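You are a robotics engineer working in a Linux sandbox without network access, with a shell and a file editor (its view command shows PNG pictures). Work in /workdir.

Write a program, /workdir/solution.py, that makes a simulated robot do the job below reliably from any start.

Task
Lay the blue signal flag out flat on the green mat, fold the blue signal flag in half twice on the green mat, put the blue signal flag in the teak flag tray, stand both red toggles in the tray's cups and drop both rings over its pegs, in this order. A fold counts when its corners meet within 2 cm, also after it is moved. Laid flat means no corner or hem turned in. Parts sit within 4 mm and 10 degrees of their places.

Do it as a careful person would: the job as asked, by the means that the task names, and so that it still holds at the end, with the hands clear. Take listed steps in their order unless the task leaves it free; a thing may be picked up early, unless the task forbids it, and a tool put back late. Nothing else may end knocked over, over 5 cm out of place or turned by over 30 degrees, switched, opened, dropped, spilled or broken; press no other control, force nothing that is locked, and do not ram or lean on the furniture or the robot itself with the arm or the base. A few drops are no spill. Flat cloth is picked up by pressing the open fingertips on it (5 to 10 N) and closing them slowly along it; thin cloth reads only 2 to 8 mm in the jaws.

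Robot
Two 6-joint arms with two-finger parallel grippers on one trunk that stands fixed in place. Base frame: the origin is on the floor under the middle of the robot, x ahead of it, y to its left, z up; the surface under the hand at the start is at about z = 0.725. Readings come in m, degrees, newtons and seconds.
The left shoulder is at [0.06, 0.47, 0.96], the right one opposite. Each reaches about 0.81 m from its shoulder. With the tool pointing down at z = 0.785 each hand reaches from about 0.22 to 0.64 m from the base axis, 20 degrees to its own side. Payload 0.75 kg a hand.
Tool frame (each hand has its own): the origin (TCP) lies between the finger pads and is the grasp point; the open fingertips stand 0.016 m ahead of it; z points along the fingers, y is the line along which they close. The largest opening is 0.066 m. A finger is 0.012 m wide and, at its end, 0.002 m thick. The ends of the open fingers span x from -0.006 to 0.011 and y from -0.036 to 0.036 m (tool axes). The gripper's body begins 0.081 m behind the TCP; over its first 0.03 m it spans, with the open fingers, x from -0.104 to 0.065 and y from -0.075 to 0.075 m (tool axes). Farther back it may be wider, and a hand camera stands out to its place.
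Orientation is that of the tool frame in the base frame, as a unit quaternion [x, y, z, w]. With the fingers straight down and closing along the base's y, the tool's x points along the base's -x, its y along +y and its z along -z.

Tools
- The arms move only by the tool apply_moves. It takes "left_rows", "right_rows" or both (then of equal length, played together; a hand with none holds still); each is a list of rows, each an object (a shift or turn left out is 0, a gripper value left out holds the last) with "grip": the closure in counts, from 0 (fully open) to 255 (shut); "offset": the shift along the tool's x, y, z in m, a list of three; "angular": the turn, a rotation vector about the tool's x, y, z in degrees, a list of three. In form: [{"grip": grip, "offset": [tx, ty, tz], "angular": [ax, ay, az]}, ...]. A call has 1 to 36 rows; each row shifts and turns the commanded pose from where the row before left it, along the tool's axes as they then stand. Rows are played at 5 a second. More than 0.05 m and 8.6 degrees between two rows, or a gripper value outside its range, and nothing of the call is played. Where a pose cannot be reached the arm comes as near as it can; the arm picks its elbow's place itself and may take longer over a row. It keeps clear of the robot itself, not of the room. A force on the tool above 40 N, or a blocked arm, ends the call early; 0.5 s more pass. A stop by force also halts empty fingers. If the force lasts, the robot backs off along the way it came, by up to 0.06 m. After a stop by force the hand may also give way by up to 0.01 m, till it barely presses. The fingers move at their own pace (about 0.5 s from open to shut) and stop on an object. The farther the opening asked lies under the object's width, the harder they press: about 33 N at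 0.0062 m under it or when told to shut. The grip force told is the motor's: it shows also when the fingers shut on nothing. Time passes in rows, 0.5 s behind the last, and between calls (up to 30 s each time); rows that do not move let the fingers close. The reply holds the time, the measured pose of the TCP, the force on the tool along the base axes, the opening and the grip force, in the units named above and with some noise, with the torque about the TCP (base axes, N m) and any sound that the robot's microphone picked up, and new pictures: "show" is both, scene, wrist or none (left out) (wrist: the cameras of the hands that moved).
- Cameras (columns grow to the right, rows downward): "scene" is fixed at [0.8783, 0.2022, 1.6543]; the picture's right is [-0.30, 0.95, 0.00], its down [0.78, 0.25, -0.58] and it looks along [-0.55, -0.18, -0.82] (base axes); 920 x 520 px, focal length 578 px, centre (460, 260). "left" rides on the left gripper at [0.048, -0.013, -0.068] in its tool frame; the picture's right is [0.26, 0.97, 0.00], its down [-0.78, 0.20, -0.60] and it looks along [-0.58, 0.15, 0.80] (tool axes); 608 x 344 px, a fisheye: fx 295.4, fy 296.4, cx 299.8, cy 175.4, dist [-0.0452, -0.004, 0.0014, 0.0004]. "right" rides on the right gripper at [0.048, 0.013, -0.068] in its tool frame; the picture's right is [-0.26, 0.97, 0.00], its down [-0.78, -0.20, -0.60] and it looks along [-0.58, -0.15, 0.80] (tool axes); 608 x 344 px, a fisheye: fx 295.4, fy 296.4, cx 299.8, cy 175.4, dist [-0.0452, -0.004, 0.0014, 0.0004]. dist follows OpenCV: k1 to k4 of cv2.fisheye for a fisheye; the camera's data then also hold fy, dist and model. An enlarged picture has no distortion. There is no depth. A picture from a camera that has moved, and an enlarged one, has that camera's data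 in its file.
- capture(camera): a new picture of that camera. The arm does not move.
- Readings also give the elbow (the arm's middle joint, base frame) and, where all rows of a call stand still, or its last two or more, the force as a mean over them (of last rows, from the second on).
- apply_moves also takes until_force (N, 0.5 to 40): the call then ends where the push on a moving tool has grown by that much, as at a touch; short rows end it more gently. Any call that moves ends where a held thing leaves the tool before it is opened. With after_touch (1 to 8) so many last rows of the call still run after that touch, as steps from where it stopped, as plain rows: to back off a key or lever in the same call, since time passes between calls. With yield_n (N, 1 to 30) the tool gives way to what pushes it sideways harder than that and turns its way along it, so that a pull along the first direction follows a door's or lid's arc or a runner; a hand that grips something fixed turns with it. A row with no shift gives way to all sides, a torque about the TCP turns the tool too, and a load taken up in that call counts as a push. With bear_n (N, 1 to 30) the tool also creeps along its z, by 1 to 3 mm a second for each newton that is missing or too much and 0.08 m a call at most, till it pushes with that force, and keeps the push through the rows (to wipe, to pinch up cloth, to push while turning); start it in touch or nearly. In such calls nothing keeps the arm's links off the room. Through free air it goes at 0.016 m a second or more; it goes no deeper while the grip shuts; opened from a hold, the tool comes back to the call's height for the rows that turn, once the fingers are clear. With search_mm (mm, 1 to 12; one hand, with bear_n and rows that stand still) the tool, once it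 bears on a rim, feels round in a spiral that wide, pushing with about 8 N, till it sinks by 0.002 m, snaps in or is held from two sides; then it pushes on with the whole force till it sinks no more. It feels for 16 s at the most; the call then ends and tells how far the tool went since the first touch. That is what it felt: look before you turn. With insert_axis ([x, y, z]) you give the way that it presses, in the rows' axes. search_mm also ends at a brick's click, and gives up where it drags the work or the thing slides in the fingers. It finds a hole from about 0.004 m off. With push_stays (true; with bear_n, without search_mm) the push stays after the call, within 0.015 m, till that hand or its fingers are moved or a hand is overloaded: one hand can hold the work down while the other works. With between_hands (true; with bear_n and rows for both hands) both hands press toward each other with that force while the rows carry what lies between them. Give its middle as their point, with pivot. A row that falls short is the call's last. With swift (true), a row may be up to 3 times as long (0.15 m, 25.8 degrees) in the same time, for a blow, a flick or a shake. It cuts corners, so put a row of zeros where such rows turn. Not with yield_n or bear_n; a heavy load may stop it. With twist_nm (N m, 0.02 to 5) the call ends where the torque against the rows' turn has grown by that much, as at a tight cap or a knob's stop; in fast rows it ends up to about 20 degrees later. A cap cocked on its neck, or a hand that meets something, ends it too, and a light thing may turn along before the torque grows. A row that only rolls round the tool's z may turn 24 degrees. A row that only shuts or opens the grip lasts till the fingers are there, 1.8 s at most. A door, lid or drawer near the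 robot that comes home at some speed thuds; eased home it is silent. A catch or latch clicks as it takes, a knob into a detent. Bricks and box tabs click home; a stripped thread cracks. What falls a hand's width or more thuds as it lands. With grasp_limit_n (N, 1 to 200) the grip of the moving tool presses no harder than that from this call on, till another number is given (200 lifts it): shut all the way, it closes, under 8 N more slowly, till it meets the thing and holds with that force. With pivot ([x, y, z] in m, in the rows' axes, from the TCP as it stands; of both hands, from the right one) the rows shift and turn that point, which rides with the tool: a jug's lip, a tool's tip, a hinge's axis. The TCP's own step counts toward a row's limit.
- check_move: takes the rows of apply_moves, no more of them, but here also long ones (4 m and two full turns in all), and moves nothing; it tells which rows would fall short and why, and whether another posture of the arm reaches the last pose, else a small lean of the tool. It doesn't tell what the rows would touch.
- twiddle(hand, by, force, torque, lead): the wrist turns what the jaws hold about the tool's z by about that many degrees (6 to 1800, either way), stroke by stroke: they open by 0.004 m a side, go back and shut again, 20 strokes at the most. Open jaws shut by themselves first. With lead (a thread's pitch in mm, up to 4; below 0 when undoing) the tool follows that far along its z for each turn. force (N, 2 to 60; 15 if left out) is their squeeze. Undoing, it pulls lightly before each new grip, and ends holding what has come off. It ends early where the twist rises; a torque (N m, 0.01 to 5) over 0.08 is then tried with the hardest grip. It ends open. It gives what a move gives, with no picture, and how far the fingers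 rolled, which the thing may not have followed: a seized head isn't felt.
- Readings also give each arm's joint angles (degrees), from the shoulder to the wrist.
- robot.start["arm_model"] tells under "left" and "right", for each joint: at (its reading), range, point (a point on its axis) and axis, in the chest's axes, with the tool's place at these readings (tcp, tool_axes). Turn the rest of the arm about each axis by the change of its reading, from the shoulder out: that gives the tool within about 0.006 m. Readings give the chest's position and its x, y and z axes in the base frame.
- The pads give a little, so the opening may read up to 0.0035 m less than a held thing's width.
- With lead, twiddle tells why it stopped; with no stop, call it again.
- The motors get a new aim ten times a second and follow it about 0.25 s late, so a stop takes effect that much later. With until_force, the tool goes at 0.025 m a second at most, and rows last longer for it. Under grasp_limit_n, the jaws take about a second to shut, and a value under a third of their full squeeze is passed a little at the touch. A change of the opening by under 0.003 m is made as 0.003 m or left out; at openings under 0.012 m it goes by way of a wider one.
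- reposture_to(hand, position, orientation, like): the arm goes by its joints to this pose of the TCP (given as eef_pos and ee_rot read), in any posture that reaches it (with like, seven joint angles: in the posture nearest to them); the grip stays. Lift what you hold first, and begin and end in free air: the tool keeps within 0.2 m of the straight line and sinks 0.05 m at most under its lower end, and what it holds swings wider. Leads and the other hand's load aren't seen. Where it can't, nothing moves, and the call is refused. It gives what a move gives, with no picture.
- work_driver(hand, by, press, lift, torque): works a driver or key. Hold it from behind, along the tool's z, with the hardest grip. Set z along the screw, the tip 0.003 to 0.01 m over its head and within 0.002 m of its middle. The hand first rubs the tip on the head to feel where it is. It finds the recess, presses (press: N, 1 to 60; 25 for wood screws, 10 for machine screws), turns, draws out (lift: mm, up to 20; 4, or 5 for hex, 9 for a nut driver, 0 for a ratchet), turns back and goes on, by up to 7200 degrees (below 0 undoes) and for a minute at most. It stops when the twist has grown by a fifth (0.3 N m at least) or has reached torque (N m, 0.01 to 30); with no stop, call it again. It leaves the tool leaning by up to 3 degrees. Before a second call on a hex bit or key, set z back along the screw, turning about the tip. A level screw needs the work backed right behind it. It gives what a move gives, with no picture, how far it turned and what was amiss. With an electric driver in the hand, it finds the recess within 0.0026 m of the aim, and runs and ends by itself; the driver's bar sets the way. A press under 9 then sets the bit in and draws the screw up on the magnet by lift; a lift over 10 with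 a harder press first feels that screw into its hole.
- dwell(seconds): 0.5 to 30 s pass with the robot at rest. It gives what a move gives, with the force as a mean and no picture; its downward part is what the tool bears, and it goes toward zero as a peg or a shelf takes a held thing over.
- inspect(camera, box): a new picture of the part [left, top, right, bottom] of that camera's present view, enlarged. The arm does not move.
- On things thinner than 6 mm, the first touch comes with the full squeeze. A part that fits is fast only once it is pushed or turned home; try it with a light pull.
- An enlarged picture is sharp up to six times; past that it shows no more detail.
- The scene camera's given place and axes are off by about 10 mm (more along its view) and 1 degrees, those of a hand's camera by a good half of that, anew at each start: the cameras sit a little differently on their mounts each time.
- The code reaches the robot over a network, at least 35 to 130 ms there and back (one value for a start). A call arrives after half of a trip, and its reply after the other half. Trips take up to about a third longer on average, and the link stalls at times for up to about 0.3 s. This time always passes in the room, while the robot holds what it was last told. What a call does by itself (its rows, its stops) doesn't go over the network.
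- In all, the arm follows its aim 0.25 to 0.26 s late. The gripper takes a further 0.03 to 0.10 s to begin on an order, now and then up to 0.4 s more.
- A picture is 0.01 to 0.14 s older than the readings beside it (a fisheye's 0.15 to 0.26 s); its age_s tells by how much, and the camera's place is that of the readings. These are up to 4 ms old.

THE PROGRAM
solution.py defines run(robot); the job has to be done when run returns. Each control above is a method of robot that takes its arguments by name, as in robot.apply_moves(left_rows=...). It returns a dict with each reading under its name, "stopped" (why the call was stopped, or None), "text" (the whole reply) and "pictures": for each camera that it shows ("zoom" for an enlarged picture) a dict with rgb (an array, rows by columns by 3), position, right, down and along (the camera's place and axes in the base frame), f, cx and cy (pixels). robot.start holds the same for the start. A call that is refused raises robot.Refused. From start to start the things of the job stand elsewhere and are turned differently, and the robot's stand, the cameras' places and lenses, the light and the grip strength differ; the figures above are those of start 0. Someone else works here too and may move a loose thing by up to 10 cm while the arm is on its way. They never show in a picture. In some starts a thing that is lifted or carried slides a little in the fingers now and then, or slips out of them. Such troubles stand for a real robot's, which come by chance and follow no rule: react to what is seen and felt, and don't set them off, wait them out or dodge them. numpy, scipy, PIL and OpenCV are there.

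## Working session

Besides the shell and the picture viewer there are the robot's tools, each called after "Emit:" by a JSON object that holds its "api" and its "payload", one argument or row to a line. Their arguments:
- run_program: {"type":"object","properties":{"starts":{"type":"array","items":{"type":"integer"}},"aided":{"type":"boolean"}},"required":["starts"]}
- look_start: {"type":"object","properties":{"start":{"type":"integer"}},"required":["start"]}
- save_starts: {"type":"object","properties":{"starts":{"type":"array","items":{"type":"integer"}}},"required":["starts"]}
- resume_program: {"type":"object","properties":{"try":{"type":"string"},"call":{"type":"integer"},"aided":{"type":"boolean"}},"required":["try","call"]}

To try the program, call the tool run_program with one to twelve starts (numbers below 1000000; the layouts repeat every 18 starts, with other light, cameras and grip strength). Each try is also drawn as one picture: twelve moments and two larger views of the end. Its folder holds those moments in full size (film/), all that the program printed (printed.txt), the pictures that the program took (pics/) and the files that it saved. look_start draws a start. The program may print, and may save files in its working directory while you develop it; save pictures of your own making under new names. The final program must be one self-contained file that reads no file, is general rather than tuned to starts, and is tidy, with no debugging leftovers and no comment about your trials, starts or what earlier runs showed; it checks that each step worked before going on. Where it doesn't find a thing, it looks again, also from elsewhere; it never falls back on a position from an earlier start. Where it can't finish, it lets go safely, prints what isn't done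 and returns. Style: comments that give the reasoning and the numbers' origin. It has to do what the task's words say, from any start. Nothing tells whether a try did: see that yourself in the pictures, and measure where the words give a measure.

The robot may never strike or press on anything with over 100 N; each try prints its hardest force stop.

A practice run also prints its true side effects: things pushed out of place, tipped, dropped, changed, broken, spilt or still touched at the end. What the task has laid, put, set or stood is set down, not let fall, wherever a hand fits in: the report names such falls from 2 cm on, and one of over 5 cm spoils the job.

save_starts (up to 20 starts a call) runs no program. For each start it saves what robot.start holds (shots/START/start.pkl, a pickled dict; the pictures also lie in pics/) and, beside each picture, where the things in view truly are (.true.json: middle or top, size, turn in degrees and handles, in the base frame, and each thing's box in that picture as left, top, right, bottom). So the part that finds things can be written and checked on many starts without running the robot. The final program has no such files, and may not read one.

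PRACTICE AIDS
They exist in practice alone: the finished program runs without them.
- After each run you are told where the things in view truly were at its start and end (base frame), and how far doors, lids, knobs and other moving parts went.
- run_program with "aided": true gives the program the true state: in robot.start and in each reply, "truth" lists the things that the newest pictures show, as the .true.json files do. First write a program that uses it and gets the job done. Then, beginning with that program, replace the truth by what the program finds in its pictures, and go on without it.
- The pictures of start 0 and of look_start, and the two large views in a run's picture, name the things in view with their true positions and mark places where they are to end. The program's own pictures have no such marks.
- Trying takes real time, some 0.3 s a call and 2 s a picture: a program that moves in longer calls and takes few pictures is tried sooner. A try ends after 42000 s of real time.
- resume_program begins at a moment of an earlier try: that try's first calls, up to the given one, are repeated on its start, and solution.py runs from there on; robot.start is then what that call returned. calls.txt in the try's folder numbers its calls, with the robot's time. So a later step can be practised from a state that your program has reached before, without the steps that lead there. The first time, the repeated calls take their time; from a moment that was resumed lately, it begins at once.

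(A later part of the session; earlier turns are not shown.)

View /workdir/dev/m.png

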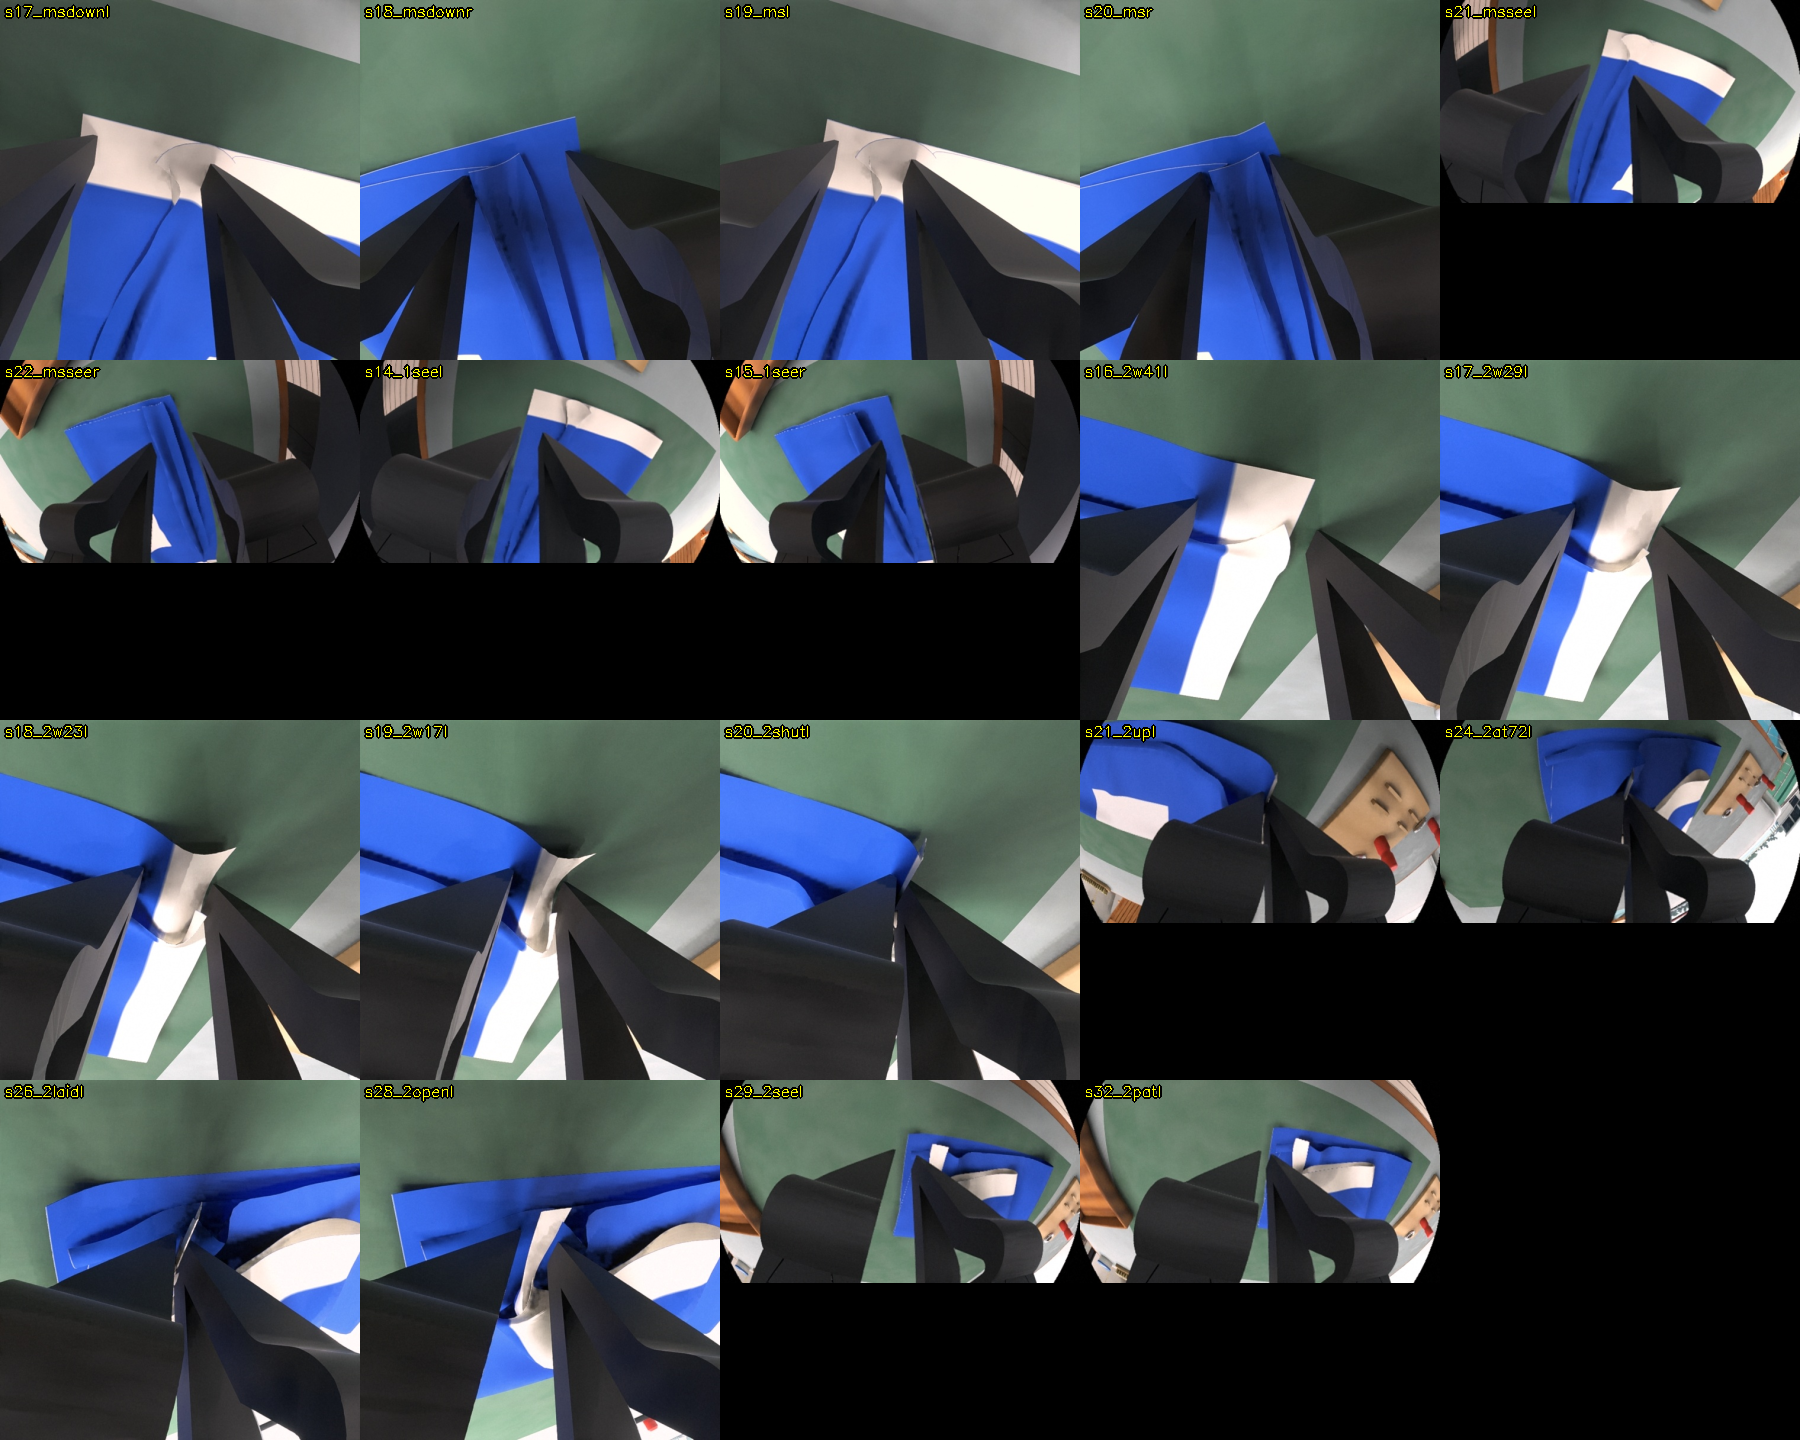

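```bash
cd /workdir; cat dev/x11.py | tail -42; for d in runs/014_start*; do echo == $d; grep -E "mode|PINCH 2|REL (hang2|L2|laid|FOLD2|up|hang)|GAPS FOLD" $d/log.txt | sed 's/   REL //; s/, /,/g; s/\. / /g; s/  */ /g' | sed 's/\[\[.*\]\]//' | cut -c1-150; done
```

```text
    hem=hem+a0*max(0,0)
    p=hem-a0*ins/1000; T=tips_at(p,attitude(bearing(a0)+(180 if lean<0 else 0),lean)); G={R:T}
    if lean<0: rig.move({R:shifted(tips_at(p,attitude(135,0)),[0,-0.08,0.1])},0.22)
    P={R:[shifted(T,UP*0.06),T]}; check(P,'pinch2'); rig.move({R:P[R][0]},0.22)
    press(rig,G,F,clear=0.008); rel1(rig,'pressed',off,R,-u)
    stroke(rig,[R],SHUTTING[:4],F); close_up(rig,'half',p,0.06)
    stroke(rig,[R],SHUTTING[4:],F); rel1(rig,'shut',off,R,-u); close_up(rig,'shut',p,0.06); wrist(rig,R,'shut2')
    l=0.157; D=0.24; Y=np.array([0,1.,0]); sw=wrapped(-90-bearing(-u))
    bar=Bar(G,-u); rig.move(bar.path([(p,0.04)]),0.08); close_up(rig,'up',p+UP*0.03,0.08)
    rig.move(bar.path([(p,l+0.06)]),0.12,rest=1); rel1(rig,'hang',off,R,-u); wrist(rig,R,'hang'); close_up(rig,'hang',p+UP*0.1,0.15)
    t=thing(robot.start,'teak flag tray inside'); t=t[0]['top'][:2] if t else (0.408,-0.359); tc=at(np.array(t)+off,0.731); ty=24; A=heading(ty); Lf=heading(ty+90)
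    X=0.42-ins/1000; ye=my-0.125; ty0=ty; ty=ty if lean>0 else 0; tl=1 if lean>0 else 0
    def fling(k):
        h0=l+0.03+(0.015 if ins<35 else 0)
        def S(s,h): return ((X,ye+D-s),h,sw,28-16*s/D)
        P=bar.path([((X,my),h0+0.01,sw,10),S(0,h0)]); check(P,'start'); rig.move(P,0.15,rest=3); rel1(rig,'hang',off,R,-Y)
        st=[[(0.10,l-0.005),(0.19,0.06),(0.22,0.03),(D,0.016)],[(0.10,l+0.005),(D-0.012,0.07),(D-0.005,0.03),(D,0.016)]][k]
        P=bar.path([S(*x) for x in st]); check(P,'fling'); swift(rig,P); rig.hold([R],1); rel1(rig,f'FLING{k}',off,R,-Y)
    def comb():
        rim=tc+0.122*Lf+A*(0.06-ins/1000); 
        P=bar.path([(rim-0.07*Lf,l+0.07,sw+ty,0),(rim-0.07*Lf,l+0.05,sw+ty,-10),(rim+0.0*Lf,0.15,sw+ty,-20),(rim+0.07*heading(100),0.08,sw+10,-25),((rim[0],rim[1]+0.15),0.04,sw,-20),((rim[0],rim[1]+0.23),0.016,sw,0)])
        check(P,'comb'); rig.move({R:P[R][0]},0.2); rig.move({R:P[R][1:4]},0.1); close_up(rig,'comb',rim+UP*0.03,0.15); rig.move({R:P[R][4:]},0.1); rel1(rig,'COMB',off,R,Y)
        rig.move(bar.path([((rim[0],rim[1]+0.15),l+0.04,sw,0)]),0.15)
    def smoothe():
        q=tips_of(R.pose); C=corners(rig,off,2).mean(0); C[0]-=0.022
        if FAKE: C=q+[0,0.15,0]
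        for dy in np.arange(0.06,0.13,0.005):
            s=at((X-0.03+ins/1000,q[1]+dy),TABLE); T=tips_at(s,attitude(-90,30))
            if min(hand_gap(shifted(T,UP*z),R.pose) for z in (0,0.02))>0.01: break
        log('gap ',dy,hand_gap(T,R.pose)); check({L:[T]},'sq')
        rig.move({L:shifted(T,[0,0.05,0.07])},0.2,jaws={L:0.03}); rig.move({L:[shifted(T,UP*0.02),shifted(T,UP*0.004)]},0.08,free=False); bear(rig,{L:3})
        drag(rig,{L:tips_at(at((s[0],q[1]+0.19),TABLE),T[:3,:3])},3,0.06); rig.move({L:[shifted(L.pose,UP*0.03),frame(attitude(-90,20),[0.38,my+0.3,0.88])]},0.2); rel1(rig,'SMOOTH',off,R,-Y)
    if first=='c': comb()
    fling(V%2); close_up(rig,'laid',at((X-0.04,ye+0.08),TABLE),0.14); smoothe(); close_up(rig,'smooth',at((X-0.04,ye+0.08),TABLE),0.14)
    rig.move(bar.path([((X,ye+0.08),l+0.04,sw,0)]),0.15)
    if first=='f': comb()
    fling(1-V%2)
    held=R.pose; rig.hold([R],2,jaws={R:0.03}); rig.move({R:shifted(held,UP*0.06)},0.1); rel1(rig,'FREE',off,R,-Y); close_up(rig,'free',at((X-0.04,ye+0.08),TABLE),0.14)
    rig.move({R:shifted(held,-UP*0.008)},0.08,jaws={R:0.04},free=False); rig.hold([R],3,jaws={R:0}); rig.hold([R],1); rel1(rig,'again',off,R,-Y)
    rim=tc+0.122*Lf+A*(0.065-ins/1000); end=rim-0.205*Lf; dl=(-12 if lean==30 else 8 if lean<0 else 0)
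    P=bar.path([((X,ye),0.03,sw,10),(rim+0.03*Lf,0.065,sw+ty-10,10*tl,dl),(rim-0.08*Lf,0.06,sw+ty,0,dl),(end,0.035,sw+ty,0,dl),(end,0.018,sw+ty,0,dl)]); check(P,'carry'); rig.move(P,0.08); rel1(rig,'in',off,R,-Lf)
    rig.hold([R],2,jaws={R:0.025}); rig.move({R:shifted(R.pose,UP*0.08)},0.08); rel1(rig,'TRAY',off,R,-Lf)
== runs/014_start0
mode sweep 15 20 10 f
hang x0.572 h153,152 back [-13 -10 21 23.] across [ 184 -176 -186 174.] z [55 50 43 52.] 
 GAPS FOLD1 t 40.7  open 0.43 top 0.744 | 03 [3 1 8.] 12 [15 6 0.] 01 [ -11 -379 -3.] max 380.0
hang h218 back [ 12 -32 9 78.] across [-41 -16 75 69.] z [ 0 0 90 123.] MAX 185.0 open 0.11 top 0.951 w 0.0017 
hang h215 back [ 27 -27 8 110.] across [-66 -25 63 -1.] z [ 0 1 81 107.] MAX 175.0 open 0.13 top 0.946 w 0.0017 
hang h210 back [ 11 -19 -5 40.] across [16 3 67 29.] z [37 18 97 75.] MAX 103.0 open 0.08 top 0.945 w 0.0017 
== runs/014_start108
mode sweep 15 20 18 f
hang x0.572 h150,152 back [ -6 -27 15 36.] across [ 185 -177 -190 165.] z [51 56 49 46.] 
 GAPS FOLD1 t 41.0  open 0.44 top 0.74 | 03 [19 -6 12.] 12 [12 -1 0.] 01 [ 5 -378 -2.] max 379.0
hang h224 back [30 27 -4 59.] across [24 66 92 39.] z [ 71 95 112 93.] MAX 86.0 open 0.1 top 0.967 w 0.0022 
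hang h210 back [ 32 27 -12 61.] across [30 74 97 45.] z [ 58 83 100 83.] MAX 91.0 open 0.1 top 0.95 w 0.0022 
hang h209 back [17 22 -7 30.] across [46 48 84 42.] z [71 64 96 77.] MAX 59.0 open 0.05 top 0.944 w 0.002 
== runs/014_start126
mode high 15 -20 10 c
hang x0.571 h152,153 back [-13 -21 6 29.] across [ 182 -177 -186 170.] z [46 52 32 43.] 
 GAPS FOLD1 t 38.8  open 0.48 top 0.749 | 03 [13 -1 11.] 12 [28 5 0.] 01 [ -11 -379 -2.] max 379.0
hang h215 back [-15 -25 -13 -11.] across [ -7 -18 104 34.] z [ 2 0 113 63.] MAX 167.0 open 0.14 top 0.955 w 0.0016 
hang h208 back [ 31 -81 8 -8.] across [-18 -50 110 17.] z [ 36 0 110 74.] MAX 214.0 open 0.12 top 0.948 w 0.0016 
hang h202 back [-23 -12 0 -3.] across [ 3 -83 107 13.] z [ 0 26 96 66.] MAX 203.0 open 0.08 top 0.942 w 0.0016 
== runs/014_start144
mode high 30 30 6 f
hang x0.571 h152,154 back [ 5 -2 57 34.] across [ 179 -182 -179 182.] z [57 59 74 65.] 
 GAPS FOLD1 t 35.1  open 0.42 top 0.745 | 03 [ 5 6 11.] 12 [12 16 0.] 01 [ -4 -379 -2.] max 385.0
hang h217 back [ 8 14 -35 33.] across [62 59 69 67.] z [81 64 83 80.] MAX 68.0 open 0.08 top 0.971 w 0.0022 
hang h212 back [ 17 23 -31 39.] across [69 77 72 72.] z [80 68 80 80.] MAX 70.0 open 0.08 top 0.964 w 0.0022 
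hang h207 back [ -2 0 -31 21.] across [54 55 59 67.] z [79 53 68 80.] MAX 54.0 open 0.05 top 0.959 w 0.0022 
== runs/014_start162
mode none 10 30 16 c
hang x0.571 h152,151 back [-10 -16 20 28.] across [ 183 -178 -187 169.] z [43 45 48 51.] 
 GAPS FOLD1 t 36.5  open 0.41 top 0.744 | 03 [-3 -4 10.] 12 [1 1 1.] 01 [ -1 -379 -2.] max 379.0
hang h218 back [ 27 -42 17 3.] across [ 8 33 91 31.] z [ 2 0 92 68.] MAX 124.0 open 0.15 top 0.952 w 0.0018 
hang h209 back [ 10 -84 18 -4.] across [ 11 -13 93 31.] z [17 0 95 69.] MAX 175.0 open 0.13 top 0.944 w 0.0018 
hang h203 back [ 57 -75 -10 10.] across [ 11 -25 79 27.] z [ 0 35 77 60.] MAX 141.0 open 0.1 top 0.937 w 0.0018 
== runs/014_start18
mode sweep 15 30 10 c
hang x0.571 h152,151 back [ -8 -27 18 32.] across [ 187 -174 -186 167.] z [53 53 37 40.] 
 GAPS FOLD1 t 45.4  open 0.47 top 0.745 | 03 [19 -5 10.] 12 [27 2 0.] 01 [ -6 -379 -2.] max 379.0
hang h217 back [ 45 -32 11 32.] across [54 -4 82 29.] z [ 0 0 84 61.] MAX 128.0 open 0.13 top 0.952 w 0.0017 
hang h208 back [ 8 -82 -6 13.] across [18 3 66 7.] z [ 2 7 74 53.] MAX 119.0 open 0.11 top 0.942 w 0.0017 
hang h203 back [-22 -6 -59 -6.] across [ 18 -27 42 2.] z [ 5 4 69 50.] MAX 109.0 open 0.07 top 0.932 w 0.0017 
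== runs/014_start180
mode high 45 -20 10 f
hang x0.570 h154,153 back [-15 -18 29 24.] across [ 181 -178 -183 178.] z [41 50 44 49.] 
 GAPS FOLD1 t 38.5  open 0.43 top 0.744 | 03 [1 3 8.] 12 [13 7 0.] 01 [ -1 -379 -3.] max 382.0
hang h216 back [ 16 14 -13 35.] across [63 60 76 62.] z [73 77 83 72.] MAX 51.0 open 0.08 top 0.967 w 0.0022 
hang h196 back [30 28 0 48.] across [68 73 89 63.] z [59 62 69 59.] MAX 55.0 open 0.09 top 0.943 w 0.0022 
hang h192 back [33 30 15 33.] across [59 53 69 39.] z [54 53 57 49.] MAX 36.0 open 0.05 top 0.933 w 0.0022 
== runs/014_start198
mode sweep 45 30 16 f
hang x0.570 h150,151 back [-19 -18 8 24.] across [ 183 -179 -185 172.] z [43 50 26 35.] 
 GAPS FOLD1 t 42.4  open 0.47 top 0.743 | 03 [13 0 14.] 12 [31 5 0.] 01 [ -21 -378 -3.] max 380.0
hang h224 back [ 11 14 -17 38.] across [59 41 76 75.] z [77 69 81 87.] MAX 55.0 open 0.09 top 0.973 w 0.002 
hang h192 back [25 25 -8 46.] across [65 47 83 79.] z [50 40 52 62.] MAX 55.0 open 0.1 top 0.944 w 0.002 
hang h191 back [26 22 22 21.] across [47 41 68 60.] z [45 38 48 49.] MAX 29.0 open 0.05 top 0.932 w 0.002 
== runs/014_start36
mode sweep 15 -20 10 f
hang x0.571 h153,151 back [-15 -15 21 27.] across [ 181 -179 -178 179.] z [39 46 27 46.] 
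 GAPS FOLD1 t 40.4  open 0.45 top 0.739 | 03 [ 4 4 10.] 12 [25 9 0.] 01 [ -5 -379 -3.] max 383.0
hang h215 back [ -7 -12 37 -41.] across [-36 -4 92 12.] z [ 1 0 114 75.] MAX 176.0 open 0.15 top 0.954 w 0.0017 
hang h212 back [-11 -53 75 -24.] across [-38 12 81 21.] z [ 1 0 125 68.] MAX 192.0 open 0.15 top 0.954 w 0.0017 
hang h208 back [ -6 -34 7 0.] across [ 3 11 103 4.] z [ 11 0 111 63.] MAX 150.0 open 0.07 top 0.945 w 0.0017 
== runs/014_start54
mode sweep 30 20 10 f
hang x0.571 h151,152 back [-12 -11 24 30.] across [ 180 -177 -190 173.] z [43 47 48 47.] 
 GAPS FOLD1 t 41.1  open 0.45 top 0.74 | 03 [ 8 -2 9.] 12 [12 2 0.] 01 [ -8 -379 -2.] max 379.0
hang h217 back [ 20 19 -15 30.] across [49 64 84 62.] z [69 80 95 82.] MAX 55.0 open 0.09 top 0.965 w 0.0022 
hang h211 back [24 25 2 44.] across [61 69 91 67.] z [70 73 89 81.] MAX 49.0 open 0.09 top 0.958 w 0.0019 
hang h209 back [13 17 3 20.] across [41 47 82 45.] z [69 62 81 77.] MAX 44.0 open 0.07 top 0.956 w 0.0019 
== runs/014_start72
mode sweep 30 -20 16 c
hang x0.570 h151,151 back [-12 -14 17 26.] across [ 187 -174 -187 168.] z [44 40 47 54.] 
 GAPS FOLD1 t 38.4  open 0.43 top 0.744 | 03 [-13 -8 16.] 12 [-2 1 1.] 01 [ 12 -379 -3.] max 379.0
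hang h214 back [ 14 10 -10 57.] across [65 70 82 46.] z [67 85 96 85.] MAX 77.0 open 0.09 top 0.957 w 0.0023 
hang h210 back [ 13 11 -34 14.] across [75 77 80 67.] z [74 87 92 84.] MAX 51.0 open 0.07 top 0.952 w 0.0023 
hang h202 back [ 0 -6 -25 31.] across [60 55 57 61.] z [ 74 68 100 91.] MAX 57.0 open 0.06 top 0.942 w 0.0023 
== runs/014_start90
mode sweep 55 20 10 c
hang x0.573 h152,152 back [-10 -14 23 30.] across [ 184 -178 -184 176.] z [46 48 41 50.] 
 GAPS FOLD1 t 42.7  open 0.45 top 0.737 | 03 [ 6 -1 9.] 12 [13 3 0.] 01 [ -10 -379 -3.] max 379.0
hang h224 back [ 10 4 -16 31.] across [65 57 86 62.] z [82 66 83 83.] MAX 53.0 open 0.09 top 0.967 w 0.0019 
hang h190 back [10 9 -2 65.] across [68 58 91 37.] z [54 32 49 63.] MAX 87.0 open 0.08 top 0.934 w 0.0019 
hang h187 back [ -3 7 -10 39.] across [58 27 73 43.] z [44 11 37 40.] MAX 58.0 open 0.06 top 0.922 w 0.0019 
```

```bash
cd /workdir; for d in runs/01[3-7]_start*; do p=$(grep -E "PINCH 1" $d/log.txt | sed 's/.*d //' | tr '\n' ' '); g=$(grep -E "REL L1 " $d/log.txt | sed 's/.*back//; s/across.*//'); echo "$(basename $d) $p $g"; done | column -c 200
```

```text
bash: column: command not found
```

```bash
cd /workdir; for d in runs/01[3-7]_start*; do p=$(grep -E "PINCH 1" $d/log.txt | sed 's/.*d //' | tr '\n' ' '); g=$(grep -E "REL L1 " $d/log.txt | sed 's/.*back//; s/across.*//'); echo "$(basename $d | sed 's/_start/:/') $p $g" | sed 's/\. */ /g;s/, / /g'; done | paste - - ; grep -E "stroke|touch|felt" runs/016_start180/log.txt | sed -n 1,16p | cut -c1-200
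```

```text
013:0 [120 106 ] [121 108 ]   [106 99 88 95 ] 	013:108 [121 108 ] [114 104 ]   [106 87 97 94 ] 
013:126 [113 103 ] [109 105 ]   [108 103 102 101 ] 	013:144 [104 95 ] [111 102 ]   [100 102 95 88 ] 
013:162 [122 110 ] [123 106 ]   [121 114 100 100 ] 	013:18 [119 109 ] [121 105 ]   [108 89 100 102 ] 
013:180 [121 106 ] [110 114 ]   [112 101 104 102 ] 	013:198 [123 108 ] [113 107 ]   [107 103 94 95 ] 
013:36 [118 99 ] [123 112 ]   [120 112 102 103 ] 	013:54 [121 108 ] [114 117 ]   [100 101 107 103 ] 
013:72 [120 110 ] [120 101 ]   [106 101 96 101 ] 	013:90 [123 115 ] [121 107 ]   [108 107 92 95 ] 
014:0 [109 108] [104 119]   [ 90 88 105 101 ] 	014:108 [98 120] [99 113]   [ 89 89 101 107 ] 
014:126 [114 113] [102 119]   [ 89 78 109 103 ] 	014:144 [94 92] [92 97]   [84 82 94 92 ] 
014:162 [115 112] [112 113]   [102 97 99 98 ] 	014:18 [108 113] [104 119]   [ 91 85 113 110 ] 
014:180 [113 111] [101 119]   [ 96 86 100 99 ] 	014:198 [115 118] [105 135]   [101 88 119 114 ] 
014:36 [113 110] [110 134]   [100 93 118 108 ] 	014:54 [109 111] [100 117]   [ 99 92 106 107 ] 
014:72 [113 107] [111 113]   [ 98 104 102 97 ] 	014:90 [111 111] [112 114]   [ 99 92 107 108 ] 
015:0 [113 110] [110 106]   [110 109 100 101 ] 	015:108 [111 114] [109 111]   [ 93 90 104 102 ] 
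015:126 [111 111] [113 110]   [ 99 96 109 110 ] 	015:144 [117 111] [111 118]   [100 99 105 107 ] 
015:162 [108 108] [103 105]   [101 98 105 108 ] 	015:18 [113 111] [112 116]   [101 97 106 110 ] 
015:180 [110 115] [115 112]   [ 99 93 109 111 ] 	015:198 [120 104] [113 106]   [101 82 87 90 ] 
015:36 [116 111] [121 120]   [105 99 104 105 ] 	015:54 [110 118] [109 110]   [ 90 92 98 101 ] 
015:72 [111 113] [114 107]   [105 102 97 101 ] 	015:90 [113 110] [110 112]   [101 96 98 96 ] 
016:0 [111 112] [115 111]   [103 105 94 93 ] 	016:108 [109 101] [110 98]   [ 99 103 90 92 ] 
016:126 [101 110] [100 117]   [ 93 89 102 98 ] 	016:144 [99 111] [95 115]   [ 89 83 106 104 ] 
016:162 [116 100] [111 111]   [102 89 107 99 ] 	016:18 [104 116] [99 114]   [ 90 87 100 100 ] 
016:180 [110 111] [117 108]   [103 100 92 95 ] 	016:198 [112 101] [111 107]   [108 98 91 99 ] 
016:36 [108 112] [110 113]   [ 90 74 107 104 ] 	016:54 [111 113] [111 116]   [ 89 91 100 98 ] 
016:72 [110 113] [103 114]   [109 96 100 100 ] 	016:90 [103 117] [107 110]   [89 88 98 97 ] 
017:0  	017:108  
017:126  	017:144  
017:162  	017:18  
017:180  	017:198  
017:36  	017:54  
017:72  	017:90  
touch    l t7.2 tip [0.4146 0.1074 0.726 ] err [ 1.4 -0.4 -0.5] F [ 1.2 -1.6  2.9] w 0.0659 0.1 
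touch    r t7.2 tip [ 0.4094 -0.0882  0.7266] err [ 1.8 -0.4  0.2] F [1.7 0.7 1.9] w 0.0659 0.1 
   felt [np.float64(15.2), np.float64(9.4)] [6, 6]
   felt [np.float64(10.6), np.float64(10.3)] [np.float64(3.6), np.float64(4.3)]
   felt [np.float64(9.9), np.float64(7.5)] [np.float64(3.6), np.float64(3.6)]
touch    l t22.8 tip [0.4159 0.1748 0.7244] err [-0.1 -0.3 -0.6] F [-2.4  2.7  7.9] w 0.0659 0.1 
touch    r t22.8 tip [ 0.4175 -0.1659  0.7281] err [1.7 1.5 3.1] F [-2.5 -2.6  0. ] w 0.0659 0.2 
   felt [np.float64(20.5), np.float64(-0.7)] [10, 10]
   felt [np.float64(14.9), np.float64(8.3)] [np.float64(6.0), np.float64(15.4)]
   stroke [0.066] ['l 0.04 z-0.7 F18 w65.9', 'r 0.18 z-0.6 F6 w65.9'] 
   stroke [0.06] ['l 0.04 z-0.8 F18 w58.3', 'r 0.03 z-0.7 F13 w60.2'] 
   stroke [0.053] ['l 0.04 z-1.0 F20 w51.6', 'r 0.03 z-0.7 F11 w52.4'] 
   stroke [0.043] ['l 0.04 z-1.0 F19 w42.4', 'r 0.03 z-0.7 F13 w42.9'] 
   stroke [0.03, 0.016, 0, 0] ['l -0.04 z-1.0 F14 w1.9', 'r 0.03 z-0.7 F12 w1.6'] 
touch    l t53.4 tip [0.3643 0.1758 0.728 ] err [-1.1  1.1  1.5] F [-0.5  1.6  2.6] w 0.0356 0.1 
   felt [np.float64(8.7)] [10]
```

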